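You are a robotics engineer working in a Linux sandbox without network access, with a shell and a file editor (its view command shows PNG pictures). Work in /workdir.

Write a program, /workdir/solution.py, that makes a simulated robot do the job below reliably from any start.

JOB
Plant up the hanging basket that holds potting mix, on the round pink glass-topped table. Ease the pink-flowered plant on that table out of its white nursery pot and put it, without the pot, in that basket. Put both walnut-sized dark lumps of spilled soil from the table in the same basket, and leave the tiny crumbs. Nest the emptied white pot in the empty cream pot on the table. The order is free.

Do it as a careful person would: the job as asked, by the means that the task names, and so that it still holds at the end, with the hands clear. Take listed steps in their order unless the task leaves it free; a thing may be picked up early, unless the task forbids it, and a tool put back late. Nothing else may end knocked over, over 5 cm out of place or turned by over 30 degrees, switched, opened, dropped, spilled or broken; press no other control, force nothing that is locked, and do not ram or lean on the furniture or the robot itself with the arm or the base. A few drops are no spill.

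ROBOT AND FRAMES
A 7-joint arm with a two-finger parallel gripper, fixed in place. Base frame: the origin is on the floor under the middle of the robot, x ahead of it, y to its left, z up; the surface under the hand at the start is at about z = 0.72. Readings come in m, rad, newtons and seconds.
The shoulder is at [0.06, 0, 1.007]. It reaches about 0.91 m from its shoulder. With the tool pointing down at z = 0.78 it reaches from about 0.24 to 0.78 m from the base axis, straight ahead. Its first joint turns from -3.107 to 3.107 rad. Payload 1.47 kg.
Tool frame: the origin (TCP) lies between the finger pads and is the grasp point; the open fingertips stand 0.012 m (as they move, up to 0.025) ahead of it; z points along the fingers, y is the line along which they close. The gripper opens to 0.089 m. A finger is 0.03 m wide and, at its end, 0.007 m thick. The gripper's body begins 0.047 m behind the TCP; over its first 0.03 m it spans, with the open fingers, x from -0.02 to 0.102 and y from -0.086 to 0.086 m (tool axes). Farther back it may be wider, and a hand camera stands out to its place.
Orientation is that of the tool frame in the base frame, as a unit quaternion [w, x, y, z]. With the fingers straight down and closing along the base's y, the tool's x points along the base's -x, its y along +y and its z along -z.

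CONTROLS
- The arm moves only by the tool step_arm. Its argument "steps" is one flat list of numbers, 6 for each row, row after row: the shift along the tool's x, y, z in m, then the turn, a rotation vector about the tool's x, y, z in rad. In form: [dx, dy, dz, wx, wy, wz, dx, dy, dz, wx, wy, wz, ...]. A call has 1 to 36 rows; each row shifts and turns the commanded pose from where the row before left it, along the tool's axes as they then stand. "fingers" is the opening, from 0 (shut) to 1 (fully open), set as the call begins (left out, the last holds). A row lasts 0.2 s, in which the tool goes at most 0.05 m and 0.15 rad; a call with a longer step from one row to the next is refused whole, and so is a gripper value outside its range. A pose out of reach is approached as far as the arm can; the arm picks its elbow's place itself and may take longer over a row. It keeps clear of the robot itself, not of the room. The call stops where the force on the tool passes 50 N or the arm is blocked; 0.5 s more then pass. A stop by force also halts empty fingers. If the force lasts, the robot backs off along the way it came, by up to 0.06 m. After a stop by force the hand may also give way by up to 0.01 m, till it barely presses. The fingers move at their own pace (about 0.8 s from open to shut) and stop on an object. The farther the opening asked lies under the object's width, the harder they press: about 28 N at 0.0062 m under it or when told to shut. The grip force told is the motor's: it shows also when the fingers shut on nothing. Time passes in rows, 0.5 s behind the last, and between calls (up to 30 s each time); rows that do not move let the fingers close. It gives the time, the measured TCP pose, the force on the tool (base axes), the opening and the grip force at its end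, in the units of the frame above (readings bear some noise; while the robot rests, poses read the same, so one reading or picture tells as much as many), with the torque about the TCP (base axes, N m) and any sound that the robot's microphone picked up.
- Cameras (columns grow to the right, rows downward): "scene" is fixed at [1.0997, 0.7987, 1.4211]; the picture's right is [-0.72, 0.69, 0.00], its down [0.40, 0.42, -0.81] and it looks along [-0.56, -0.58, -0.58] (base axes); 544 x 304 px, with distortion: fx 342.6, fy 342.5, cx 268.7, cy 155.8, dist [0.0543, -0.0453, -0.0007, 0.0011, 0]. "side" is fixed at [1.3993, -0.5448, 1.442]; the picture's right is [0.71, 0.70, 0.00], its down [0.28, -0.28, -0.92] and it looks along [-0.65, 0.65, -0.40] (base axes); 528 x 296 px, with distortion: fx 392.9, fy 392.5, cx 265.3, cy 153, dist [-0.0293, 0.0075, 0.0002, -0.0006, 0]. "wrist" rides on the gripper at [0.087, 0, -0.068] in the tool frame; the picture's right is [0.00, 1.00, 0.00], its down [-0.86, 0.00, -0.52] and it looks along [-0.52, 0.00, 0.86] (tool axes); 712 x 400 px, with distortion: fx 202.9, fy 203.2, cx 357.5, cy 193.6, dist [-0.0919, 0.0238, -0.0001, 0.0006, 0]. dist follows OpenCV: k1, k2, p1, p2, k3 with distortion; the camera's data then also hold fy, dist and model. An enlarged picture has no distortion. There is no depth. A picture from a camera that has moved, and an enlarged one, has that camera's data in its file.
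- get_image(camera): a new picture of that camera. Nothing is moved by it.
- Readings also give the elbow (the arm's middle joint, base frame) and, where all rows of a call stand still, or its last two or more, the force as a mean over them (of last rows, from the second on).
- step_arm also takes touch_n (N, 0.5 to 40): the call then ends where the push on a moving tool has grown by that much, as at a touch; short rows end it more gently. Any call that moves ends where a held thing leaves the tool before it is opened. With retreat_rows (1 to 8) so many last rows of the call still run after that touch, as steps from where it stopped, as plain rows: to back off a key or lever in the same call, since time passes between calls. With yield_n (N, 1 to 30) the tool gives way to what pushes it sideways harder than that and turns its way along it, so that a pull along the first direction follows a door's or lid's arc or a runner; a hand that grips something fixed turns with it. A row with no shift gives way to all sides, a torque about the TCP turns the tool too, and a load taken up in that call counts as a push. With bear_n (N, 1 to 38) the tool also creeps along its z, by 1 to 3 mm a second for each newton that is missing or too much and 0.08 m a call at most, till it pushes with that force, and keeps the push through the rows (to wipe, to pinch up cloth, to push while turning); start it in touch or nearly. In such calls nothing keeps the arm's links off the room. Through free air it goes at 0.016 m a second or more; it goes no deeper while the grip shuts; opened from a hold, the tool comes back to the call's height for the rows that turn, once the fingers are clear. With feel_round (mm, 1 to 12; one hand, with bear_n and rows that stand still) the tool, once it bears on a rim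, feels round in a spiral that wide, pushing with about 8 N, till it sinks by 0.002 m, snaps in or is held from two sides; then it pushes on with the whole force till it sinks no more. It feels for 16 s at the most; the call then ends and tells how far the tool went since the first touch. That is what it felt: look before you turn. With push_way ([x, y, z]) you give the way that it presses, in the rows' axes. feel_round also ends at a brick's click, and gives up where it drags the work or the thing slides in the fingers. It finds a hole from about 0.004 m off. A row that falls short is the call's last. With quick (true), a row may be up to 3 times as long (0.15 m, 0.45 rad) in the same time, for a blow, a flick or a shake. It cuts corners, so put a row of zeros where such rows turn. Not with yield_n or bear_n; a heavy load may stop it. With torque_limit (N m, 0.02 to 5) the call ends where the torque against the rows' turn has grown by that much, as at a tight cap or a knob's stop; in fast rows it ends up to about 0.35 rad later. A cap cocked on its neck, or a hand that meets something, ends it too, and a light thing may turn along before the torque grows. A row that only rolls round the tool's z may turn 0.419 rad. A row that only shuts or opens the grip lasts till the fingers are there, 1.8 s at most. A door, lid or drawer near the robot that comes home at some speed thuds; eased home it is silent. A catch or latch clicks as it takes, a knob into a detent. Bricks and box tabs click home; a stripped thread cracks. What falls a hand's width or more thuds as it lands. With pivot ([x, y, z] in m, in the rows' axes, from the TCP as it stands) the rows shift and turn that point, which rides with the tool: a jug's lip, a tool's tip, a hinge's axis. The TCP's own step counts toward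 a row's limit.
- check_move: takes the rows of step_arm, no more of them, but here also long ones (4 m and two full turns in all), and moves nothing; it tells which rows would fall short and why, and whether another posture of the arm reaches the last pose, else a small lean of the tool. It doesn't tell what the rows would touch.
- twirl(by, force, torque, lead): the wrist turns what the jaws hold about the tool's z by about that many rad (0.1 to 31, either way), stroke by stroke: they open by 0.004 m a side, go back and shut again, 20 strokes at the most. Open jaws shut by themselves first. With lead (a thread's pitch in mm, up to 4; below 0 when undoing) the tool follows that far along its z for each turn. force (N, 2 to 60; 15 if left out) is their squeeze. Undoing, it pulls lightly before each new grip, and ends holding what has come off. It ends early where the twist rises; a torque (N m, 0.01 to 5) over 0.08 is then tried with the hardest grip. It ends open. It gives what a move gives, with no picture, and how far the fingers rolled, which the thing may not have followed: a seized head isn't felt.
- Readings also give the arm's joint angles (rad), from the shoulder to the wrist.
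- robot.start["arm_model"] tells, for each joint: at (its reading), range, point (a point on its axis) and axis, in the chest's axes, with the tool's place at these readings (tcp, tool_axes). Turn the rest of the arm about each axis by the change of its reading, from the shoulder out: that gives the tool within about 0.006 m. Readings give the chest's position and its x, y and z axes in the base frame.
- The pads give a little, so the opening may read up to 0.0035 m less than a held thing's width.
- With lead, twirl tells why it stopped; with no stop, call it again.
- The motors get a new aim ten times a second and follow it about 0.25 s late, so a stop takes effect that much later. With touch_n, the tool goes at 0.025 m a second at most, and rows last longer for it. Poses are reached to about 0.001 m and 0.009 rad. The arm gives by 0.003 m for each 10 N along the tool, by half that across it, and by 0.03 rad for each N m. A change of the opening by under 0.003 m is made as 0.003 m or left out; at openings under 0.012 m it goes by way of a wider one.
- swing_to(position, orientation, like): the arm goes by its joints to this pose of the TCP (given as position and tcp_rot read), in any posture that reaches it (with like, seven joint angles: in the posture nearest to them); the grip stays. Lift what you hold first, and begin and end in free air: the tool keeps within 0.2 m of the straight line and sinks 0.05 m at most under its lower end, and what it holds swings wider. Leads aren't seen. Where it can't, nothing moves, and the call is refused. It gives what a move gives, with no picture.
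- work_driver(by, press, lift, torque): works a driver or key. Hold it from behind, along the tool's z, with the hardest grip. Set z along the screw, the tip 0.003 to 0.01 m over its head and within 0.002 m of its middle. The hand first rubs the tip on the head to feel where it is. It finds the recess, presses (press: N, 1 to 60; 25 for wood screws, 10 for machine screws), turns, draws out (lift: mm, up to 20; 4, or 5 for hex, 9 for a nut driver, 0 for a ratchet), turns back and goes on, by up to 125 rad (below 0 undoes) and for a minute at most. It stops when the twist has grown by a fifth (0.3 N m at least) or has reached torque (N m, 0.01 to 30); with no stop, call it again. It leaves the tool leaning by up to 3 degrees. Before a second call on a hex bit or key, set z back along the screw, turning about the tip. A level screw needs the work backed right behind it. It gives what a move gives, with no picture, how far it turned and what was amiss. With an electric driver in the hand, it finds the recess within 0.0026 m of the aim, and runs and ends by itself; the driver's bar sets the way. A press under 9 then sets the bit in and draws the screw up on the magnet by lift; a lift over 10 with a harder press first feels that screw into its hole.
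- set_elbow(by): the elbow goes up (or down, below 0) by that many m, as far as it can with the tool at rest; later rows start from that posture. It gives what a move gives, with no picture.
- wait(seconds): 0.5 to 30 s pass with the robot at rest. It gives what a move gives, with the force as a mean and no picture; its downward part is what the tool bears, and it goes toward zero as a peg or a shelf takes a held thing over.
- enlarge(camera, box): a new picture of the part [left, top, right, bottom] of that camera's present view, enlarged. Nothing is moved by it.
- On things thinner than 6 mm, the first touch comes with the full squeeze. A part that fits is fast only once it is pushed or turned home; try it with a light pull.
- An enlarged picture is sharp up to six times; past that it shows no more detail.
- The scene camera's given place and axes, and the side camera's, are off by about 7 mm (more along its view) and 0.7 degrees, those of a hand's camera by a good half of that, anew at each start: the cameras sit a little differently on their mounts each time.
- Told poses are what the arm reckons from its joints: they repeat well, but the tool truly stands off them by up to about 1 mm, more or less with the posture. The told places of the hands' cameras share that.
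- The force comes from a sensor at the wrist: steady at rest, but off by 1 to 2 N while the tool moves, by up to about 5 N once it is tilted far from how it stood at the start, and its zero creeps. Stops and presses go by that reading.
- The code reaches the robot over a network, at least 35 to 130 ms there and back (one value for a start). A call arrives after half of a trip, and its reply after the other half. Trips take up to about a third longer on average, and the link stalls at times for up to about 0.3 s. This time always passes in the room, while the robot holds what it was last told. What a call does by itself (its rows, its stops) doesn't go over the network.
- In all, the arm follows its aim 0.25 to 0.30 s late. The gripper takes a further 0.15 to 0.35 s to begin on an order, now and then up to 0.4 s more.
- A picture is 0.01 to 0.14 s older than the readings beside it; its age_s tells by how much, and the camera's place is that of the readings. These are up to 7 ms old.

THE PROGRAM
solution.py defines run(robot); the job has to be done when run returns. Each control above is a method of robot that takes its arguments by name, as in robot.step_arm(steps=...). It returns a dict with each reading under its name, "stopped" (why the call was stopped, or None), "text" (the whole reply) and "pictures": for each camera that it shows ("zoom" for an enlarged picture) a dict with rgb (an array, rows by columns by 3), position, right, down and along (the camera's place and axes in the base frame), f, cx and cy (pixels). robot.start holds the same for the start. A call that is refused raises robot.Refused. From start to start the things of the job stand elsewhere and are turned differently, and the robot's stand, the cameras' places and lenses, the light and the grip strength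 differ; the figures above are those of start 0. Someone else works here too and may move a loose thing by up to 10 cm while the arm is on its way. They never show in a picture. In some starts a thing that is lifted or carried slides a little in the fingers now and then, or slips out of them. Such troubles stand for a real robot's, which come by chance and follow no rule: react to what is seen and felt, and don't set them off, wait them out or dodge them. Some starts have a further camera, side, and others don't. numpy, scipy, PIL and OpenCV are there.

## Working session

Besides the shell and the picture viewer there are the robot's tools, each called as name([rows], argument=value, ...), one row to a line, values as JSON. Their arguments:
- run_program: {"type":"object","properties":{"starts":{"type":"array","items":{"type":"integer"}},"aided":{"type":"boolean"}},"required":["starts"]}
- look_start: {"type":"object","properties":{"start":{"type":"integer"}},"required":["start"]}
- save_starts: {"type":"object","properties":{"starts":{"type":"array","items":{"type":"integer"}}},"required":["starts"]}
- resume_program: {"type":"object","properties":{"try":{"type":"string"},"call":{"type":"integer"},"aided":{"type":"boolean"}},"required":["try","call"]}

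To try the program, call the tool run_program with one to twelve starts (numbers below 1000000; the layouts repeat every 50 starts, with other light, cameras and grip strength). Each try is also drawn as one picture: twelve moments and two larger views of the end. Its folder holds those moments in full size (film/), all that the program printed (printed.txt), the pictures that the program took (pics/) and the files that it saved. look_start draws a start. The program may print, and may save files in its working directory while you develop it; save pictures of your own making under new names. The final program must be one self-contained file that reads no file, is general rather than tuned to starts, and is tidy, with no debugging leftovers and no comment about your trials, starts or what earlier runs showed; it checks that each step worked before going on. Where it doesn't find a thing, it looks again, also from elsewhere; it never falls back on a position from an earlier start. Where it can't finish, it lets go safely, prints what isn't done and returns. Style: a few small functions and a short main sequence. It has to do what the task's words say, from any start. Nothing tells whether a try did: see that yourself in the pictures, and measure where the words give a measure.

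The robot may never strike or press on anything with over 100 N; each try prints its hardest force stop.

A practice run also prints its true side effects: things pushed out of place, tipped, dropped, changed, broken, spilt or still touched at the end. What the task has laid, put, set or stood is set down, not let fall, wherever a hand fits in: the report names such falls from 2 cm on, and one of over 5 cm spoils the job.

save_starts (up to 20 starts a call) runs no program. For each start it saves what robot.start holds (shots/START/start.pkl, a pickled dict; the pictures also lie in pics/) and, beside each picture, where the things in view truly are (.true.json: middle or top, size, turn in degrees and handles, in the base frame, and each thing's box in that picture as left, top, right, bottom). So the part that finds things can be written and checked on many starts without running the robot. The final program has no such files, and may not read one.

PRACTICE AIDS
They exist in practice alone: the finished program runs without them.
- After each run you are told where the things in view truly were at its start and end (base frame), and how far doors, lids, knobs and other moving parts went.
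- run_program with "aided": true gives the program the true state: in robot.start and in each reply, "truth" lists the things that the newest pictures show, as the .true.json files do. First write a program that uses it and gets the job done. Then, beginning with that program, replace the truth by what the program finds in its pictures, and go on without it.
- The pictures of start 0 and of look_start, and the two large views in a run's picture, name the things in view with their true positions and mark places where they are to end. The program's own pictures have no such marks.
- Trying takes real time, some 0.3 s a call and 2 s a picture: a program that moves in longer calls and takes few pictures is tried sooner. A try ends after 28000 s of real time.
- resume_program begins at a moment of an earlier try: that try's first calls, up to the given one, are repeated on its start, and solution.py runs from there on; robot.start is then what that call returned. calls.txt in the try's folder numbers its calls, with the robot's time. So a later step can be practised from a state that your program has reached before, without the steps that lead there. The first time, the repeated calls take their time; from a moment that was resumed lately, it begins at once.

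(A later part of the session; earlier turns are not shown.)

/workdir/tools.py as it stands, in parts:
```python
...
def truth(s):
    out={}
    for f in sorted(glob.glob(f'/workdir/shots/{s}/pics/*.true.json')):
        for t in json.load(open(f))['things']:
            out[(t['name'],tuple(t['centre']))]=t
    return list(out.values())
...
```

run_program(starts=[0,32,24,46], aided=true)

```text
start 0: the program ran to its end; ended at 406 s after 440 calls; force stops 0; side effects: none; picture: runs/011_start0/film.png
truly, at the start (base frame, m): pink calibrachoa plant middle [0.413, 0.158, 0.776], turned -45.0 degrees; planted hanging basket middle [0.679, 0.379, 0.798], turned -35.0 degrees; soil clod middle [0.441, -0.01, 0.736], turned 29.0 degrees; soil clod middle [0.57, 0.038, 0.732], turned -29.0 degrees; pink calibrachoa nursery pot middle [0.413, 0.158, 0.781], turned -165.0 degrees; spare nursery pot middle [0.707, 0.057, 0.781], turned -45.0 degrees; plant label middle [0.417, 0.374, 0.89], turned 51.0 degrees; plant food jar lid middle [0.395, 0.393, 0.88], turned -39.0 degrees; pink calibrachoa shoots middle [0.412, 0.221, 0.901], turned to 0.2 degrees (shut 0.0, open -50.0); plant food jar middle [0.395, 0.393, 0.803], turned -39.0 degrees; pink calibrachoa shoots middle [0.343, 0.167, 0.874], turned to 0.2 degrees (shut 0.0, open -50.0); pink calibrachoa shoots middle [0.473, 0.154, 0.904], turned to 0.1 degrees (shut 0.0, open -50.0); pink calibrachoa shoots middle [0.419, 0.096, 0.896], turned to 0.1 degrees (shut 0.0, open -50.0); basket hanger hook middle [0.481, 0.474, 0.723], turned 15.0 degrees
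truly, at the end (base frame, m): pink calibrachoa plant middle [0.319, 0.19, 0.776], turned -54.0 degrees; planted hanging basket middle [0.679, 0.379, 0.798], turned -35.0 degrees; soil clod middle [0.441, -0.01, 0.736], turned 29.0 degrees; soil clod middle [0.57, 0.038, 0.732], turned -29.0 degrees; pink calibrachoa nursery pot middle [0.321, 0.19, 0.781], turned -176.0 degrees; spare nursery pot middle [0.707, 0.057, 0.781], turned -45.0 degrees; pink calibrachoa shoots middle [0.378, 0.176, 0.904], turned to 0.4 degrees (shut 0.0, open -50.0); pink calibrachoa shoots middle [0.327, 0.252, 0.901], turned to -0.0 degrees (shut 0.0, open -50.0); pink calibrachoa shoots middle [0.315, 0.127, 0.895], turned to 0.7 degrees (shut 0.0, open -50.0); pink calibrachoa shoots middle [0.25, 0.209, 0.873], turned to 0.5 degrees (shut 0.0, open -50.0); plant label middle [0.417, 0.374, 0.89], turned 51.0 degrees; plant food jar lid middle [0.395, 0.393, 0.88], turned -39.0 degrees; plant food jar middle [0.395, 0.393, 0.803], turned -39.0 degrees; soil crumb middle [0.366, 0.252, 0.725], turned -100.0 degrees; basket hanger cord middle [0.498, 0.392, 0.723]; basket hanger hook middle [0.481, 0.474, 0.723], turned 15.0 degrees
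truly, parts that move: pink calibrachoa shoots turns from 0 (shut) to -50 (open) degrees: 0.2 at the start, 0.2 to 0.2 on the way, 0.2 at the end; pink calibrachoa shoots turns from 0 (shut) to -50 (open) degrees: 0.2 at the start, 0.2 to 0.2 on the way, 0.2 at the end; pink calibrachoa shoots turns from 0 (shut) to -50 (open) degrees: 0.1 at the start, 0.1 to 0.1 on the way, 0.1 at the end; pink calibrachoa shoots turns from 0 (shut) to -50 (open) degrees: 0.1 at the start, 0.1 to 0.1 on the way, 0.1 at the end; pink calibrachoa shoots turns from 0 (shut) to -50 (open) degrees: -0.3 at the start, -0.3 to -0.3 on the way, -0.3 at the end; pink calibrachoa shoots turns from 0 (shut) to -50 (open) degrees: 0.2 at the start, 0.2 to 0.2 on the way, 0.2 at the end; pink calibrachoa shoots turns from 0 (shut) to -50 (open) degrees: 0.2 at the start, 0.2 to 0.2 on the way, 0.2 at the end; pink calibrachoa shoots turns from 0 (shut) to -50 (open) degrees: -1.1 at the start, -1.1 to -1.1 on the way, -1.1 at the end

start 32: the program ran to its end; ended at 394 s after 460 calls; force stops 0; side effects: none; picture: runs/011_start32/film.png
truly, at the start (base frame, m): pink calibrachoa plant middle [0.413, 0.158, 0.776], turned -45.0 degrees; planted hanging basket middle [0.679, 0.379, 0.798], turned -35.0 degrees; soil clod middle [0.461, -0.002, 0.736], turned 84.0 degrees; soil clod middle [0.616, -0.016, 0.732], turned -16.0 degrees; pink calibrachoa nursery pot middle [0.413, 0.158, 0.781], turned -165.0 degrees; spare nursery pot middle [0.707, 0.057, 0.781], turned -45.0 degrees; pink calibrachoa shoots middle [0.412, 0.221, 0.901], turned to 0.2 degrees (shut 0.0, open -50.0); plant label middle [0.417, 0.374, 0.89], turned 51.0 degrees; pink calibrachoa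 shoots middle [0.473, 0.154, 0.904], turned to 0.1 degrees (shut 0.0, open -50.0); pink calibrachoa shoots middle [0.343, 0.167, 0.874], turned to 0.2 degrees (shut 0.0, open -50.0); plant food jar lid middle [0.395, 0.393, 0.88], turned -39.0 degrees; pink calibrachoa shoots middle [0.419, 0.096, 0.896], turned to 0.1 degrees (shut 0.0, open -50.0); plant food jar middle [0.395, 0.393, 0.803], turned -39.0 degrees
truly, at the end (base frame, m): pink calibrachoa plant middle [0.442, 0.038, 0.776], turned -12.0 degrees; planted hanging basket middle [0.679, 0.379, 0.798], turned -35.0 degrees; soil clod middle [0.474, -0.014, 0.736], turned 77.0 degrees; soil clod middle [0.616, -0.016, 0.732], turned -16.0 degrees; pink calibrachoa nursery pot middle [0.44, 0.04, 0.781], turned -134.0 degrees; spare nursery pot middle [0.707, 0.057, 0.781], turned -45.0 degrees; pink calibrachoa shoots middle [0.406, 0.092, 0.9], turned to 1.6 degrees (shut 0.0, open -50.0); pink calibrachoa shoots middle [0.495, 0.068, 0.904], turned to 0.5 degrees (shut 0.0, open -50.0); pink calibrachoa shoots middle [0.378, 0.007, 0.873], turned to 1.1 degrees (shut 0.0, open -50.0); pink calibrachoa shoots middle [0.481, -0.01, 0.895], turned to 0.5 degrees (shut 0.0, open -50.0); soil crumb middle [0.337, 0.169, 0.725], turned -56.0 degrees; plant label middle [0.417, 0.374, 0.89], turned 51.0 degrees; soil crumb middle [0.382, 0.219, 0.725], turned -45.0 degrees; soil crumb middle [0.322, 0.209, 0.724], turned -45.0 degrees; plant food jar lid middle [0.395, 0.393, 0.88], turned -39.0 degrees; soil crumb middle [0.326, 0.242, 0.724], turned -45.0 degrees
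truly, parts that move: pink calibrachoa shoots turns from 0 (shut) to -50 (open) degrees: 0.2 at the start, 0.2 to 0.2 on the way, 0.2 at the end; pink calibrachoa shoots turns from 0 (shut) to -50 (open) degrees: 0.1 at the start, -1.9 to 0.1 on the way, -0.5 at the end; pink calibrachoa shoots turns from 0 (shut) to -50 (open) degrees: 0.2 at the start, 0.2 to 0.2 on the way, 0.2 at the end; pink calibrachoa shoots turns from 0 (shut) to -50 (open) degrees: 0.1 at the start, 0.1 to 0.1 on the way, 0.1 at the end; pink calibrachoa shoots turns from 0 (shut) to -50 (open) degrees: -2.4 at the start, -2.4 to -0.1 on the way, -0.1 at the end; pink calibrachoa shoots turns from 0 (shut) to -50 (open) degrees: 0.2 at the start, 0.2 to 0.2 on the way, 0.2 at the end; pink calibrachoa shoots turns from 0 (shut) to -50 (open) degrees: 0.1 at the start, 0.1 to 0.1 on the way, 0.1 at the end; pink calibrachoa shoots turns from 0 (shut) to -50 (open) degrees: -0.6 at the start, -0.6 to -0.6 on the way, -0.6 at the end

start 24: the program ran to its end; ended at 394 s after 435 calls; force stops 0; side effects: none; picture: runs/011_start24/film.png
truly, at the start (base frame, m): pink calibrachoa plant middle [0.413, 0.158, 0.776], turned -45.0 degrees; planted hanging basket middle [0.679, 0.379, 0.798], turned -35.0 degrees; soil clod middle [0.48, 0.051, 0.736], turned 13.0 degrees; soil clod middle [0.549, 0.109, 0.732], turned 15.0 degrees; pink calibrachoa nursery pot middle [0.413, 0.158, 0.781], turned -165.0 degrees; spare nursery pot middle [0.707, 0.057, 0.781], turned -45.0 degrees; pink calibrachoa shoots middle [0.343, 0.167, 0.874], turned to 0.2 degrees (shut 0.0, open -50.0); pink calibrachoa shoots middle [0.412, 0.221, 0.901], turned to 0.2 degrees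 (shut 0.0, open -50.0); plant food jar lid middle [0.395, 0.393, 0.88], turned -39.0 degrees; plant label middle [0.417, 0.374, 0.89], turned 51.0 degrees; pink calibrachoa shoots middle [0.419, 0.096, 0.896], turned to 0.1 degrees (shut 0.0, open -50.0); pink calibrachoa shoots middle [0.473, 0.154, 0.904], turned to 0.1 degrees (shut 0.0, open -50.0); plant food jar middle [0.395, 0.393, 0.803], turned -39.0 degrees
truly, at the end (base frame, m): pink calibrachoa plant middle [0.578, 0.133, 0.776], turned -41.0 degrees; planted hanging basket middle [0.679, 0.379, 0.798], turned -35.0 degrees; soil clod middle [0.48, 0.051, 0.736], turned 13.0 degrees; soil clod middle [0.612, 0.091, 0.732], turned 7.0 degrees; pink calibrachoa nursery pot middle [0.577, 0.134, 0.781], turned -160.0 degrees; spare nursery pot middle [0.707, 0.057, 0.781], turned -45.0 degrees; pink calibrachoa shoots middle [0.588, 0.07, 0.894], turned to 1.5 degrees (shut 0.0, open -50.0); pink calibrachoa shoots middle [0.574, 0.177, 0.912], turned to -13.3 degrees (shut 0.0, open -50.0); pink calibrachoa shoots middle [0.638, 0.133, 0.904], turned to -0.1 degrees (shut 0.0, open -50.0); pink calibrachoa shoots middle [0.506, 0.137, 0.872], turned to 1.4 degrees (shut 0.0, open -50.0); plant label middle [0.417, 0.374, 0.89], turned 51.0 degrees; plant food jar lid middle [0.395, 0.393, 0.88], turned -39.0 degrees; soil crumb middle [0.382, 0.219, 0.725], turned -45.0 degrees; soil crumb middle [0.341, 0.168, 0.725], turned -45.0 degrees; soil crumb middle [0.322, 0.209, 0.724], turned -45.0 degrees; soil crumb middle [0.326, 0.242, 0.724], turned -45.0 degrees
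truly, parts that move: pink calibrachoa shoots turns from 0 (shut) to -50 (open) degrees: 0.2 at the start, 0.2 to 1.5 on the way, 1.3 at the end; pink calibrachoa shoots turns from 0 (shut) to -50 (open) degrees: 0.2 at the start, 0 to 1.4 on the way, 1.4 at the end; pink calibrachoa shoots turns from 0 (shut) to -50 (open) degrees: 0.1 at the start, 0.1 to 0.2 on the way, 0.2 at the end; pink calibrachoa shoots turns from 0 (shut) to -50 (open) degrees: 0.1 at the start, 0.1 to 0.2 on the way, 0.2 at the end; pink calibrachoa shoots turns from 0 (shut) to -50 (open) degrees: 0.2 at the start, 0.2 to 0.2 on the way, 0.2 at the end; pink calibrachoa shoots turns from 0 (shut) to -50 (open) degrees: 1.3 at the start, 1.3 to 1.3 on the way, 1.3 at the end; pink calibrachoa shoots turns from 0 (shut) to -50 (open) degrees: 0.1 at the start, 0.1 to 0.1 on the way, 0.1 at the end; pink calibrachoa shoots turns from 0 (shut) to -50 (open) degrees: 1.8 at the start, 1.8 to 1.8 on the way, 1.8 at the end

start 46: the program ran to its end; ended at 354 s after 422 calls; force stops 0; side effects: label on jar on the floor; food jar was pushed out of place; label on jar was pushed out of place; picture: runs/011_start46/film.png
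truly, at the start (base frame, m): pink calibrachoa plant middle [0.413, 0.158, 0.776], turned -45.0 degrees; planted hanging basket middle [0.679, 0.379, 0.798], turned -35.0 degrees; soil clod middle [0.58, 0.011, 0.736], turned -18.0 degrees; soil clod middle [0.561, 0.09, 0.732], turned 126.0 degrees; pink calibrachoa nursery pot middle [0.413, 0.158, 0.781], turned -165.0 degrees; spare nursery pot middle [0.707, 0.057, 0.781], turned -45.0 degrees; pink calibrachoa shoots middle [0.419, 0.096, 0.896], turned to 0.1 degrees (shut 0.0, open -50.0); pink calibrachoa shoots middle [0.473, 0.154, 0.904], turned to 0.1 degrees (shut 0.0, open -50.0); pink calibrachoa shoots middle [0.412, 0.221, 0.901], turned to 0.2 degrees (shut 0.0, open -50.0); pink calibrachoa shoots middle [0.343, 0.167, 0.874], turned to 0.2 degrees (shut 0.0, open -50.0); plant label middle [0.417, 0.374, 0.89], turned 51.0 degrees
truly, at the end (base frame, m): pink calibrachoa plant middle [0.384, 0.319, 0.776], turned -51.0 degrees; planted hanging basket middle [0.677, 0.383, 0.798], turned -38.0 degrees; soil clod middle [0.58, 0.011, 0.736], turned -18.0 degrees; soil clod middle [0.561, 0.09, 0.732], turned 126.0 degrees; pink calibrachoa nursery pot middle [0.385, 0.319, 0.781], turned -166.0 degrees; spare nursery pot middle [0.707, 0.057, 0.781], turned -45.0 degrees; pink calibrachoa shoots middle [0.44, 0.31, 0.906], turned to -2.5 degrees (shut 0.0, open -50.0); pink calibrachoa shoots middle [0.383, 0.257, 0.895], turned to 1.2 degrees (shut 0.0, open -50.0); pink calibrachoa shoots middle [0.388, 0.382, 0.901], turned to 0.1 degrees (shut 0.0, open -50.0); pink calibrachoa shoots middle [0.314, 0.335, 0.873], turned to 1.0 degrees (shut 0.0, open -50.0); soil crumb middle [0.382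, 0.219, 0.725], turned -45.0 degrees; basket hanger cord middle [0.498, 0.392, 0.723]; basket hanger hook middle [0.481, 0.474, 0.723], turned 15.0 degrees
truly, parts that move: pink calibrachoa shoots turns from 0 (shut) to -50 (open) degrees: 0.1 at the start, 0.1 to 0.1 on the way, 0.1 at the end; pink calibrachoa shoots turns from 0 (shut) to -50 (open) degrees: 0.1 at the start, 0.1 to 0.1 on the way, 0.1 at the end; pink calibrachoa shoots turns from 0 (shut) to -50 (open) degrees: 0.2 at the start, 0.2 to 0.2 on the way, 0.2 at the end; pink calibrachoa shoots turns from 0 (shut) to -50 (open) degrees: 0.2 at the start, 0.2 to 0.2 on the way, 0.2 at the end; pink calibrachoa shoots turns from 0 (shut) to -50 (open) degrees: 1.5 at the start, 1.5 to 1.7 on the way, 1.7 at the end; pink calibrachoa shoots turns from 0 (shut) to -50 (open) degrees: -1 at the start, -1 to -0 on the way, -0 at the end; pink calibrachoa shoots turns from 0 (shut) to -50 (open) degrees: 0.2 at the start, 0.2 to 0.2 on the way, 0.2 at the end; pink calibrachoa shoots turns from 0 (shut) to -50 (open) degrees: 0.3 at the start, 0.3 to 1 on the way, 0.8 at the end
```

```bash
cd /workdir && ls && cat lib.py && cat trial.py && cat tools.py && cat e7.py
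```

```text
e1.py
e2.py
e3.py
e4.py
e5.py
e6.py
e7.py
lib.py
mk.sh
pics
runs
shots
solution.py
start0
tools.py
trial.py
v
import numpy as np, cv2, json
from scipy.spatial.transform import Rotation as Rot
LOG=open('log.txt','w')
def log(*a): print(*a,file=LOG,flush=True)
def rot_of(r):
    w,x,y,z=r['tcp_rot']; return Rot.from_quat([x,y,z,w]).as_matrix()
def rv2m(v): return Rot.from_rotvec(v).as_matrix()
def frame(az,pitch=0.0,roll=0.0):
    """fingers down, camera looking towards azimuth az; pitch leans the fingers towards az"""
    R=Rot.from_euler('z',az).as_matrix()@Rot.from_euler('y',-pitch).as_matrix()@np.diag([-1.,1,-1])
    return R@Rot.from_euler('z',roll).as_matrix()
class Kin:
    def __init__(s,st):
        m=st['arm_model']; c=np.array(st['chest position'])
        s.at=np.array(m['at']); s.lim=np.array(m['range']); s.pt=np.array(m['point'])+c
        s.ax=np.array(m['axis']); s.ax/=np.linalg.norm(s.ax,axis=1)[:,None]
        s.p0=np.array(st['position']); s.R0=rot_of(st)
    def fk(s,q):
        R=np.eye(3); t=np.zeros(3); P=[];A=[]
        for Ri,pt,ax in zip(rv2m(s.ax*(q-s.at)[:,None]),s.pt,s.ax):
            P.append(R@pt+t); A.append(R@ax)
            t=t+R@(pt-Ri@pt); R=R@Ri
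        return R@s.p0+t,R@s.R0,np.array(P),np.array(A)
    def ik(s,q,p,R,n=4):
        q=np.array(q,float)
        for _ in range(n):
            pc,Rc,P,A=s.fk(q)
            e=np.r_[p-pc,0.3*Rot.from_matrix(R@Rc.T).as_rotvec()]
            J=np.vstack([np.cross(A,pc-P).T,0.3*A.T]); J[:,2]*=0.3
            d=J.T@np.linalg.solve(J@J.T+1e-4*np.eye(6),e); d[2]*=0.3
            q+=d*min(1,0.4/max(np.abs(d).max(),1e-9))
        return q,np.linalg.norm(e)
class Arm:
    def __init__(s,robot):
        s.robot=robot; s.r=robot.start; s.kin=Kin(robot.start)
    @property
    def p(s): return np.array(s.r['position'])
    @property
    def R(s): return rot_of(s.r)
    @property
    def q(s): return np.array(s.r['joint angles'])
    @property
    def F(s): return np.array(s.r['ft_force'])
    def path(s,p,R,step,turn):
        p0,R0=s.p,s.R; p=np.array(p,float)
        c=np.cross(R0[:,2],R[:,2]); sw=c/max(np.linalg.norm(c),1e-9)*np.arctan2(np.linalg.norm(c),R0[:,2]@R[:,2])
        tw=Rot.from_matrix((rv2m(sw)@R0).T@R).as_rotvec()[2]
        pose=lambda u,tw:(p0+u*(p-p0),rv2m(sw*u)@R0@rv2m([0,0,tw*u]))
        if np.linalg.norm(sw)+abs(tw)>0.1 or np.linalg.norm(p-p0)>0.1:
            q=s.q
            for u in np.linspace(0,1,9)[1:]: q,_=s.kin.ik(q,*pose(u,tw),2)
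            if abs(q[6])>np.pi+0.1: tw-=np.sign(q[6])*2*np.pi
        n=max(1,int(np.ceil(max(np.linalg.norm(p-p0)/step,np.hypot(np.linalg.norm(sw),tw)/turn))))
        return [pose(i/n,tw) for i in range(n+1)]
    def go(s,p,R=None,step=0.04,turn=0.13,**k):
        R=s.R if R is None else R
        P=s.path(p,R,step,turn)
        rows=[np.r_[a[1].T@(b[0]-a[0]),Rot.from_matrix(a[1].T@b[1]).as_rotvec()] for a,b in zip(P,P[1:])]
        for i in range(0,len(rows),36):
            s.r=s.robot.step_arm(steps=[float(v) for r in rows[i:i+36] for v in r],**k)
            if s.r['stopped']: break
        s.log('go',p)
        e=np.linalg.norm(s.p-p); er=np.linalg.norm(Rot.from_matrix(s.R.T@R).as_rotvec())
        if not s.r['stopped'] and (e>0.006 or er>0.04): log('   SHORT',round(e,3),round(er,3),s.r['joint angles'],s.r['text'][:200].replace('\n',' '))
        return s.r
    def grip(s,w,n=1):
        s.r=s.robot.step_arm(steps=[0.]*6*n,fingers=float(np.clip(w/0.089,0,1))); s.log('grip %.4f'%w)
    def wait(s,t=0.5):
        s.r=s.robot.wait(seconds=t); s.log('wait')
    def log(s,tag,p=None):
        r=s.r
        log(tag,'->',np.round(r['position'],3),'F',r['ft_force'],'T',r['wrist_torque'],'w',r['grip_width'],r['finger_force'],(r['stopped'] or '')[8:50],*[ r[k] for k in r if 'sound' in k],state(r))
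def thing(r,name):
    return [t for t in r.get('truth',[]) if t['name']==name]
def state(r):
    pl=thing(r,'pink calibrachoa plant'); po=thing(r,'pink calibrachoa nursery pot'); sh=thing(r,'pink calibrachoa shoots')
    if not pl: return ''
    pl=pl[0]; o={}
    for t in sh:
        d=np.array(t['pivot'])-pl['centre']; ax=t['axis']
        o[int(round((np.degrees(np.arctan2(-ax[0],ax[1]))-pl['yaw']-45)/90))%4]=t['now']
    return '| pl %s y%d t%d'%(pl['centre'],pl['yaw'],pl['tilt'])+(' pot %s t%d'%(po[0]['centre'],po[0]['tilt']) if po else '')+' sh '+' '.join(str(o.get(i,'-')) for i in range(4))
def which(robot):
    import pickle
    return STARTS[round(robot.start['position'][0],3),round(robot.start['position'][1],3)]
STARTS= {(0.338, 0.413): 0, (0.377, 0.272): 1, (0.359, -0.105): 2, (0.373, 0.01): 3, (0.213, 0.411): 4, (0.387, 0.055): 5, (0.391, -0.043): 6, (0.364, 0.018): 7, (0.366, 0.139): 8, (0.294, 0.126): 9, (0.291, 0.36): 10, (0.336, 0.415): 11, (0.44, 0.185): 12, (0.335, 0.143): 13, (0.417, 0.25): 14, (0.354, -0.101): 15, (0.39, -0.028): 16, (0.38, -0.043): 17, (0.361, 0.152): 18, (0.383, -0.08): 19, (0.397, 0.253): 20, (0.303, 0.103): 21, (0.381, 0.075): 22, (0.313, 0.215): 23, (0.185, 0.307): 24, (0.374, 0.273): 25, (0.394, 0.033): 26, (0.346, 0.406): 27, (0.251, 0.441): 28, (0.388, 0.005): 29, (0.368, 0.31): 30, (0.188, 0.413): 31, (0.352, 0.267): 32, (0.377, 0.105): 33, (0.377, 0.378): 34, (0.383, -0.083): 35, (0.216, 0.423): 36, (0.12, 0.447): 37, (0.384, 0.079): 38, (0.372, 0.121): 39, (0.22, 0.411): 40, (0.474, 0.246): 41, (0.249, 0.333): 42, (0.438, 0.176): 43, (0.344, 0.246): 44, (0.356, 0.398): 45, (0.409, 0.051): 46, (0.383, -0.021): 47, (0.36, 0.155): 48, (0.372, 0.275): 49}
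def plant_pose(a):
    t=thing(a.r,'pink calibrachoa plant')
    if t: return np.array(t[0]['centre'][:2]),np.radians(t[0]['yaw']+45),t[0]['centre'][2]
    return None
def trial(a,x,y,ang,pitch,xin=0.0,ztip=0.90,flip=False,fmax=2.5,lift=0.03):
    """inner pad at (x,y) in the plant frame, outer finger towards ang (deg); moves inward by xin while going down"""
    P,yaw,_=plant_pose(a)
    Rz=Rot.from_euler('z',yaw).as_matrix()
    u=Rz@np.array([np.cos(np.radians(ang)),np.sin(np.radians(ang)),0])
    pr=np.radians(pitch)
    zt=-np.cos(pr)*np.array([0,0,1.])-np.sin(pr)*u; yt=np.cos(pr)*u-np.sin(pr)*np.array([0,0,-1.])
    s=-1 if flip else 1
    R=np.column_stack([np.cross(s*yt,zt),s*yt,zt])
    tip=np.r_[P,0]+Rz@[x,y,0]
    tcp=lambda z: tip+[0,0,z]+0.0445*yt-0.012*zt-u*xin*np.clip((0.945-z)/0.015,0,1)
    log('TRIAL',x,y,ang,pitch,xin)
    a.go(tcp(1.05),R,fingers=1.0); a.go(tcp(0.98),R)
    F0=a.F; z=0.98; fm=0
    while z>ztip:
        z-=0.003; a.go(tcp(z),R); fm=max(fm,a.F[2]-F0[2])
        if a.F[2]-F0[2]>fmax:
            a.wait()
            if a.F[2]-F0[2]>fmax: break
    s1=state(a.r).split('sh')[1]
    a.grip(0.0,1); a.wait(1)
    ws=a.r['grip_width']; ff=a.r['finger_force']; p=a.p; ww=[]
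    for i in range(3):
        a.go(a.p+[0,0,lift/3],R,step=0.005); ww.append((a.r['grip_width'],round(plant_pose(a)[2]-0.776,3)))
    a.wait(5)
    pz=plant_pose(a)[2]
    print('x %.3f y %.3f ang %d p %d in %.3f| z %.3f Fm %.1f sh%s| w %.3f'%(x,y,ang,pitch,xin,z,fm,s1,ws),ww,'w %.3f Fz %.1f rise %.3f'%(a.r['grip_width'],a.F[2]-F0[2],pz-0.776))
    if pz>0.785: a.go(p,R,step=0.005,touch_n=2)
    a.grip(0.089,4); a.go(a.p+[0,0,0.1],R,step=0.01)
import json,pickle,glob,numpy as np,cv2
from PIL import Image
def truth(s):
    out={}
    for f in sorted(glob.glob(f'/workdir/shots/{s}/pics/*.true.json')):
        for t in json.load(open(f))['things']:
            out[(t['name'],tuple(t['centre']))]=t
    return list(out.values())
def start(s): return pickle.load(open(f'/workdir/shots/{s}/start.pkl','rb'))
def sheet(ims,cols,path,scale=1):
    h=max(i.shape[0] for i in ims); w=max(i.shape[1] for i in ims)
    rows=(len(ims)+cols-1)//cols
    S=np.zeros((rows*h,cols*w,3),np.uint8)
    for k,i in enumerate(ims):
        S[k//cols*h:k//cols*h+i.shape[0],k%cols*w:k%cols*w+i.shape[1]]=i
    if scale!=1: S=cv2.resize(S,None,fx=scale,fy=scale,interpolation=cv2.INTER_CUBIC if scale>1 else cv2.INTER_AREA)
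    Image.fromarray(S).save(path)
def run(robot):
    a=Arm(robot); a.log=lambda *x:None
    k={0:0,32:1,24:2,46:3,2:3}[which(robot)]
    def pose():
        t=thing(a.r,'pink calibrachoa plant')[0]; y=np.radians(t['yaw']+45+90*k)
        return np.array(t['centre'][:2]),y
    def sh():
        s=state(a.r).split('sh ')[1].split(); return np.array([float(x) if x!='-' else 0 for x in s])
    P,y=pose()
    a.go([*P,1.1],frame(-1.5)); a.grip(0.0,5)
    out=[]
    sgn=[1,1,-1,-1][k]
    for ph in np.radians(np.arange(-48,49,12)):
        P,y=pose(); u=np.array([np.cos(y+ph),np.sin(y+ph),0])
        R=frame(y+ph+[np.pi*0.75,np.pi*0.75,np.pi*0.25,-np.pi*0.25][k])
        c=[np.array([sx*0.015,sy*0.007,0.025]) for sx in (-1,1) for sy in (-1,1)]
        c=min(c,key=lambda c:(R@c)@u)
        at=lambda r,z: np.r_[P,z]+r*u-R@c
        r=0.155
        a.go(at(r,1.02),R); a.go(at(r,0.89),R)
        for z in (0.89,0.905,0.92,0.93,0.94,0.95,0.96):
            a.go(at(r,z),R); s0=sh(); hit=False
            while r>0.05:
                r-=0.005; a.go(at(r,z),R)
                d=sh()-s0
                if np.abs(d).max()>1.0 or np.linalg.norm(pose()[0]-P)>0.003: hit=True; break
            P1,y1=pose(); w=a.p+a.R@c-np.r_[P1,0]; w=Rot.from_euler('z',-y1).apply(w)
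            j=int(np.abs(d).argmax())
            out.append([k,np.degrees(ph),z,hit,j,*w,*sh(),*d])
            if not hit: break
            r+=0.012; P=P1; a.go(at(r,z),R)
        a.go(at(r,1.02),R)
    np.save('scan.npy',out)
```

View /workdir/start0/pics/000_scene.png

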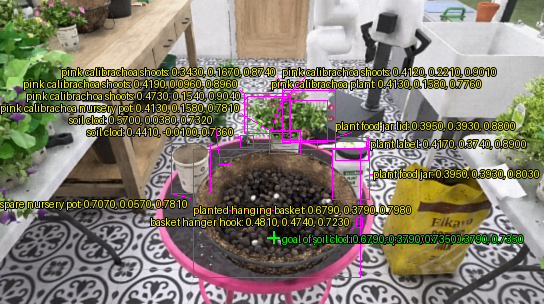

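View /workdir/start0/pics/000_wrist.png

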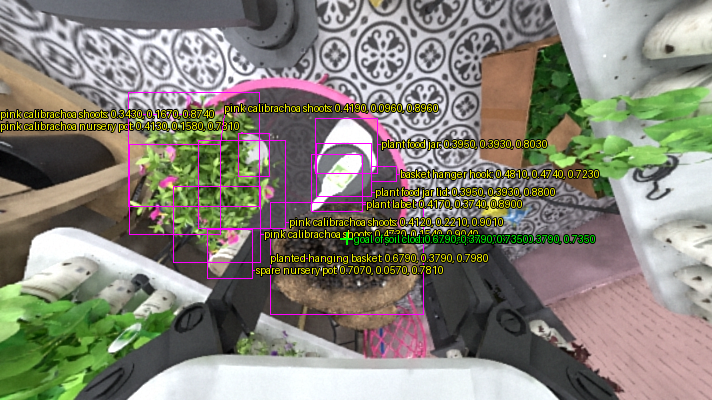

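```bash
cd /workdir && python3 -c "
from tools import *
for t in truth(0): print(json.dumps(t))
"; ls runs; cat start0/pics/000_scene.json | head -50
```

```text
{"name": "pink calibrachoa plant", "centre": [0.413, 0.158, 0.776], "size": [0.091, 0.091, 0.105], "yaw": -45.0, "tilt": 0, "foot_top_z": [0.724, 0.829]}
{"name": "planted hanging basket", "centre": [0.679, 0.379, 0.798], "size": [0.382, 0.372, 0.155], "yaw": -35.0, "tilt": 0, "foot_top_z": [0.72, 0.875], "box": [270, 202, 423, 314]}
{"name": "soil clod", "centre": [0.441, -0.01, 0.736], "size": [0.049, 0.04, 0.032], "yaw": 29.0, "tilt": 0, "foot_top_z": [0.72, 0.752]}
{"name": "soil clod", "centre": [0.57, 0.038, 0.732], "size": [0.041, 0.039, 0.025], "yaw": -29.0, "tilt": 0, "foot_top_z": [0.72, 0.745]}
{"name": "pink calibrachoa nursery pot", "centre": [0.413, 0.158, 0.781], "size": [0.107, 0.107, 0.122], "yaw": -165.0, "tilt": 0, "foot_top_z": [0.72, 0.842], "box": [238, 133, 269, 176]}
{"name": "spare nursery pot", "centre": [0.707, 0.057, 0.781], "size": [0.107, 0.107, 0.122], "yaw": -45.0, "tilt": 0, "foot_top_z": [0.72, 0.842], "box": [207, 229, 252, 278]}
{"name": "plant label", "centre": [0.417, 0.374, 0.89], "size": [0.036, 0.001, 0.135], "yaw": 51.0, "tilt": 90, "foot_top_z": [0.889, 0.89], "box": [311, 154, 362, 211]}
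{"name": "plant food jar lid", "centre": [0.395, 0.393, 0.88], "size": [0.086, 0.086, 0.019], "yaw": -39.0, "tilt": 0, "foot_top_z": [0.87, 0.889], "box": [316, 143, 371, 196]}
{"name": "pink calibrachoa shoots", "centre": [0.412, 0.221, 0.901], "moves": "turns", "axis": [-1.0, 0.0, 0.0], "pivot": [0.413, 0.168, 0.829], "now": 0.2, "shut_open": [0.0, -50.0], "box": [198, 140, 285, 228]}
{"name": "plant food jar", "centre": [0.395, 0.393, 0.803], "size": [0.089, 0.089, 0.166], "yaw": -39.0, "tilt": 0, "foot_top_z": [0.72, 0.886], "box": [315, 118, 377, 173]}
{"name": "pink calibrachoa shoots", "centre": [0.343, 0.167, 0.874], "moves": "turns", "axis": [0.0, -1.0, 0.0], "pivot": [0.403, 0.158, 0.829], "now": 0.2, "shut_open": [0.0, -50.0], "box": [128, 92, 259, 206]}
{"name": "pink calibrachoa shoots", "centre": [0.473, 0.154, 0.904], "moves": "turns", "axis": [0.0, 1.0, 0.0], "pivot": [0.423, 0.158, 0.829], "now": 0.1, "shut_open": [0.0, -50.0], "box": [173, 186, 260, 262]}
{"name": "pink calibrachoa shoots", "centre": [0.419, 0.096, 0.896], "moves": "turns", "axis": [1.0, 0.0, 0.0], "pivot": [0.413, 0.148, 0.829], "now": 0.1, "shut_open": [0.0, -50.0], "box": [129, 144, 220, 234]}
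{"name": "basket hanger hook", "centre": [0.481, 0.474, 0.723], "size": [0.045, 0.076, 0.008], "yaw": 15.0, "tilt": 0, "foot_top_z": [0.719, 0.727], "box": [371, 166, 396, 181]}
004_start0
005_start0
006_start0
006_start1
006_start2
006_start3
007_start0
008_start0
008_start24
008_start32
008_start44
009_start0
009_start24
009_start32
010_start0
011_start0
011_start24
011_start32
011_start46
{"position": [1.0997, 0.7987, 1.4211], "right": [-0.72, 0.694, 0.0], "down": [0.4047, 0.4198, -0.8124], "along": [-0.5638, -0.5849, -0.5831], "f": 342.6, "cx": 268.7, "cy": 155.8, "fy": 342.5, "dist": [0.0543, -0.0453, -0.0007, 0.0011, 0], "model": "radial", "age_s": 0.109}
```

```bash
cd /workdir && python3 -c "
import numpy as np
np.set_printoptions(linewidth=200,precision=3,suppress=True)
for s in (0,32,24,46):
    d=np.load(f'runs/011_start{s}/scan.npy')
    print('shoot',int(d[0,0]))
    for ph in np.unique(d[:,1]):
        e=d[d[:,1]==ph]; out=[]
        for r in e:
            k=int(r[0]); a=np.radians(r[8+k]); x,y,z=r[5:8]
            out.append('%s(%.3f,%.3f,%.3f|%d,%d)'%('' if r[3] else 'no',x,y,z,r[4],r[8+k]))
        print(int(ph),' '.join(out))
"
```

```text
shoot 0
-48 (0.081,-0.083,0.890|0,-1) (0.080,-0.083,0.905|0,0) (0.079,-0.078,0.919|0,0) (0.073,-0.067,0.929|0,1) (0.060,-0.056,0.941|3,1) no(0.036,-0.034,0.950|3,1)
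-36 (0.097,-0.072,0.889|3,1) (0.092,-0.064,0.904|0,1) (0.087,-0.059,0.919|0,1) (0.082,-0.056,0.930|0,0) (0.067,-0.057,0.940|0,0) no(0.039,-0.032,0.951|0,0)
-24 (0.101,-0.044,0.890|0,-1) (0.098,-0.041,0.905|0,0) (0.091,-0.040,0.920|0,0) (0.084,-0.037,0.932|0,-1) (0.080,-0.036,0.940|0,-1) (0.066,-0.029,0.953|0,-1) no(0.042,-0.019,0.961|0,1)
-12 (0.110,-0.024,0.890|0,1) (0.105,-0.023,0.904|0,1) (0.097,-0.021,0.919|0,0) (0.089,-0.020,0.931|0,0) (0.083,-0.018,0.942|0,-1) (0.078,-0.020,0.950|0,-2) (0.056,-0.013,0.961|0,-1)
0 (0.116,-0.000,0.889|0,1) (0.109,-0.000,0.905|0,1) (0.100,0.001,0.920|0,6) (0.099,-0.001,0.930|0,0) (0.090,-0.003,0.940|0,0) (0.080,-0.004,0.951|0,-3) (0.074,-0.005,0.963|0,-1)
12 (0.107,0.024,0.890|0,7) (0.107,0.023,0.905|0,1) (0.101,0.023,0.920|0,7) (0.100,0.022,0.929|0,1) (0.091,0.019,0.942|0,-1) (0.088,0.019,0.950|0,-1) (0.081,0.018,0.960|0,-4)
24 (0.100,0.045,0.891|0,0) (0.092,0.041,0.906|0,-1) (0.086,0.040,0.921|0,-3) (0.088,0.042,0.931|0,-1) (0.077,0.044,0.941|0,-1) (0.070,0.039,0.951|0,-2) (0.068,0.039,0.961|0,-1)
36 (0.087,0.062,0.889|0,20) (0.062,0.062,0.905|0,-11) (0.069,0.056,0.920|0,-1) (0.056,0.052,0.930|0,-1) (0.047,0.045,0.940|0,1) no(0.038,0.034,0.950|0,2)
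48 (0.068,0.082,0.890|0,0) (0.051,0.075,0.905|0,-1) (0.048,0.060,0.920|1,0) (0.046,0.054,0.932|1,0) (0.041,0.048,0.942|1,0) (0.037,0.044,0.952|1,0) (0.032,0.034,0.961|1,0)
shoot 1
-48 (0.070,-0.078,0.891|0,0) (0.068,-0.072,0.905|0,0) (0.058,-0.062,0.922|0,0) (0.053,-0.103,0.930|0,0) (0.049,-0.061,0.939|0,0) (0.040,-0.039,0.951|0,0) no(0.030,-0.035,0.960|0,0)
-36 (0.080,-0.050,0.890|0,0) (0.074,-0.049,0.904|0,0) (0.065,-0.044,0.922|1,-2) (0.057,-0.043,0.931|1,-2) (0.051,-0.040,0.942|1,-1) (0.049,-0.036,0.951|1,-1) (0.036,-0.030,0.960|1,-2)
-24 (0.087,-0.045,0.889|1,0) (0.081,-0.044,0.904|1,0) (0.070,-0.043,0.920|1,-1) (0.066,-0.040,0.931|1,-1) (0.059,-0.037,0.942|1,-1) (0.051,-0.032,0.952|1,-2) (0.044,-0.028,0.961|1,-2)
-12 (0.101,-0.030,0.890|1,-1) (0.094,-0.033,0.905|1,0) (0.078,-0.037,0.920|1,-1) (0.076,-0.032,0.931|1,-2) (0.067,-0.031,0.942|1,-1) (0.059,-0.026,0.951|1,-2) (0.052,-0.024,0.961|1,-1)
0 (0.116,-0.003,0.891|1,-1) (0.112,-0.004,0.905|1,-2) (0.115,-0.004,0.920|0,0) (0.106,-0.005,0.930|1,0) (0.090,-0.002,0.941|1,-1) (0.076,-0.001,0.951|1,0) (0.057,-0.001,0.962|1,-1)
12 (0.133,0.025,0.889|1,1) (0.120,0.023,0.905|1,2) (0.114,0.020,0.919|1,1) (0.109,0.020,0.928|0,1) (0.094,0.017,0.939|1,2) (0.076,0.013,0.952|1,0) (0.046,0.008,0.962|1,-1)
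24 (0.113,0.052,0.890|1,0) (0.111,0.054,0.905|1,0) (0.105,0.049,0.920|0,0) (0.100,0.048,0.930|1,0) (0.092,0.042,0.939|1,0) (0.059,0.029,0.951|1,-1) no(0.042,0.019,0.961|0,0)
36 (0.090,0.073,0.890|1,-3) (0.092,0.073,0.905|1,0) (0.077,0.064,0.920|1,1) (0.056,0.050,0.930|1,3) (0.048,0.040,0.939|2,1) no(0.038,0.032,0.949|2,1)
48 (0.081,0.077,0.889|2,1) (0.071,0.074,0.905|1,3) (0.065,0.063,0.920|1,1) (0.055,0.050,0.930|1,1) (0.051,0.043,0.939|2,1) no(0.040,0.030,0.950|0,1)
shoot 2
-48 (0.072,-0.083,0.891|2,1) (0.066,-0.073,0.905|2,3) (0.059,-0.062,0.919|2,4) (0.063,-0.067,0.928|1,1) (0.041,-0.053,0.938|1,1) no(0.031,-0.039,0.950|0,1)
-36 (0.125,-0.090,0.890|0,1) (0.110,-0.083,0.904|2,3) (0.086,-0.068,0.919|2,3) (0.061,-0.056,0.930|2,2) (0.041,-0.046,0.940|1,1) no(0.034,-0.036,0.950|0,1)
-24 (0.129,-0.051,0.891|2,1) (0.121,-0.048,0.904|2,2) (0.105,-0.040,0.919|2,2) (0.093,-0.036,0.930|2,2) (0.081,-0.032,0.939|2,2) (0.066,-0.027,0.952|2,0) no(0.044,-0.016,0.960|0,1)
-12 (0.125,-0.027,0.890|2,1) (0.118,-0.026,0.905|2,1) (0.100,-0.021,0.920|2,1) (0.087,-0.020,0.931|2,0) (0.075,-0.018,0.941|2,0) (0.064,-0.015,0.951|2,0) no(0.045,-0.010,0.960|0,1)
0 (0.121,0.001,0.890|2,2) (0.111,0.002,0.905|2,2) (0.096,0.001,0.920|0,1) (0.086,0.001,0.928|2,2) (0.073,0.001,0.940|2,1) no(0.050,0.001,0.950|0,1)
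12 (0.116,0.024,0.891|2,1) (0.106,0.023,0.905|2,1) (0.091,0.019,0.921|2,0) (0.080,0.018,0.930|0,0) (0.056,0.014,0.942|2,-1) no(0.048,0.012,0.949|0,1)
24 (0.112,0.047,0.890|1,1) (0.101,0.046,0.906|1,0) (0.080,0.036,0.922|1,0) (0.060,0.029,0.933|2,-1) (0.049,0.023,0.941|2,0) no(0.046,0.019,0.949|0,1)
36 (0.078,0.060,0.890|2,2) (0.067,0.052,0.907|1,2) (0.052,0.040,0.921|3,1) (0.037,0.030,0.933|0,2) (0.046,0.032,0.939|0,1) no(0.039,0.032,0.950|0,1)
48 (0.068,0.074,0.890|3,1) (0.063,0.069,0.905|0,1) (0.048,0.057,0.922|3,1) (0.042,0.053,0.931|3,1) (0.029,0.038,0.941|3,1) no(0.030,0.039,0.951|0,1)
shoot 3
-48 (0.064,-0.072,0.890|2,-1) (0.071,-0.072,0.904|3,1) (0.054,-0.057,0.921|3,1) (0.042,-0.045,0.931|3,0) no(0.033,-0.035,0.940|0,0)
-36 (0.082,-0.059,0.889|3,1) (0.075,-0.055,0.905|3,1) (0.074,-0.052,0.920|3,0) (0.060,-0.038,0.929|3,1) no(0.041,-0.026,0.940|0,1)
-24 (0.108,-0.047,0.889|0,2) (0.090,-0.039,0.905|0,1) (0.073,-0.031,0.922|3,0) (0.065,-0.027,0.931|3,0) (0.049,-0.022,0.942|3,-1) no(0.046,-0.019,0.950|0,1)
-12 (0.107,-0.021,0.890|0,1) (0.101,-0.018,0.906|1,1) (0.089,-0.015,0.922|1,1) (0.079,-0.014,0.931|0,0) (0.062,-0.011,0.941|3,0) no(0.049,-0.008,0.950|0,1)
0 (0.119,0.001,0.890|0,1) (0.117,0.003,0.904|0,2) (0.104,-0.004,0.920|0,1) (0.089,-0.003,0.931|1,0) (0.068,-0.004,0.941|3,0) no(0.050,-0.002,0.951|0,1)
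12 (0.119,0.026,0.891|1,1) (0.114,0.025,0.905|3,-1) (0.112,0.022,0.920|3,-2) (0.107,0.021,0.929|1,0) (0.082,0.015,0.939|1,1) no(0.049,0.007,0.949|0,1)
24 (0.119,0.052,0.891|3,0) (0.116,0.052,0.906|3,-1) (0.109,0.049,0.919|0,0) (0.104,0.044,0.929|0,0) (0.098,0.041,0.939|1,1) no(0.047,0.019,0.950|0,1)
36 (0.107,0.079,0.890|0,0) (0.102,0.076,0.904|0,0) (0.094,0.071,0.918|0,1) (0.083,0.066,0.931|0,0) (0.081,0.062,0.939|0,1) (0.067,0.060,0.949|0,1) no(0.036,0.030,0.960|0,1)
48 (0.078,0.087,0.889|1,1) (0.069,0.077,0.905|0,1) (0.068,0.080,0.919|0,1) (0.065,0.077,0.929|0,1) (0.056,0.065,0.939|0,1) no(0.033,0.038,0.950|0,1)
```

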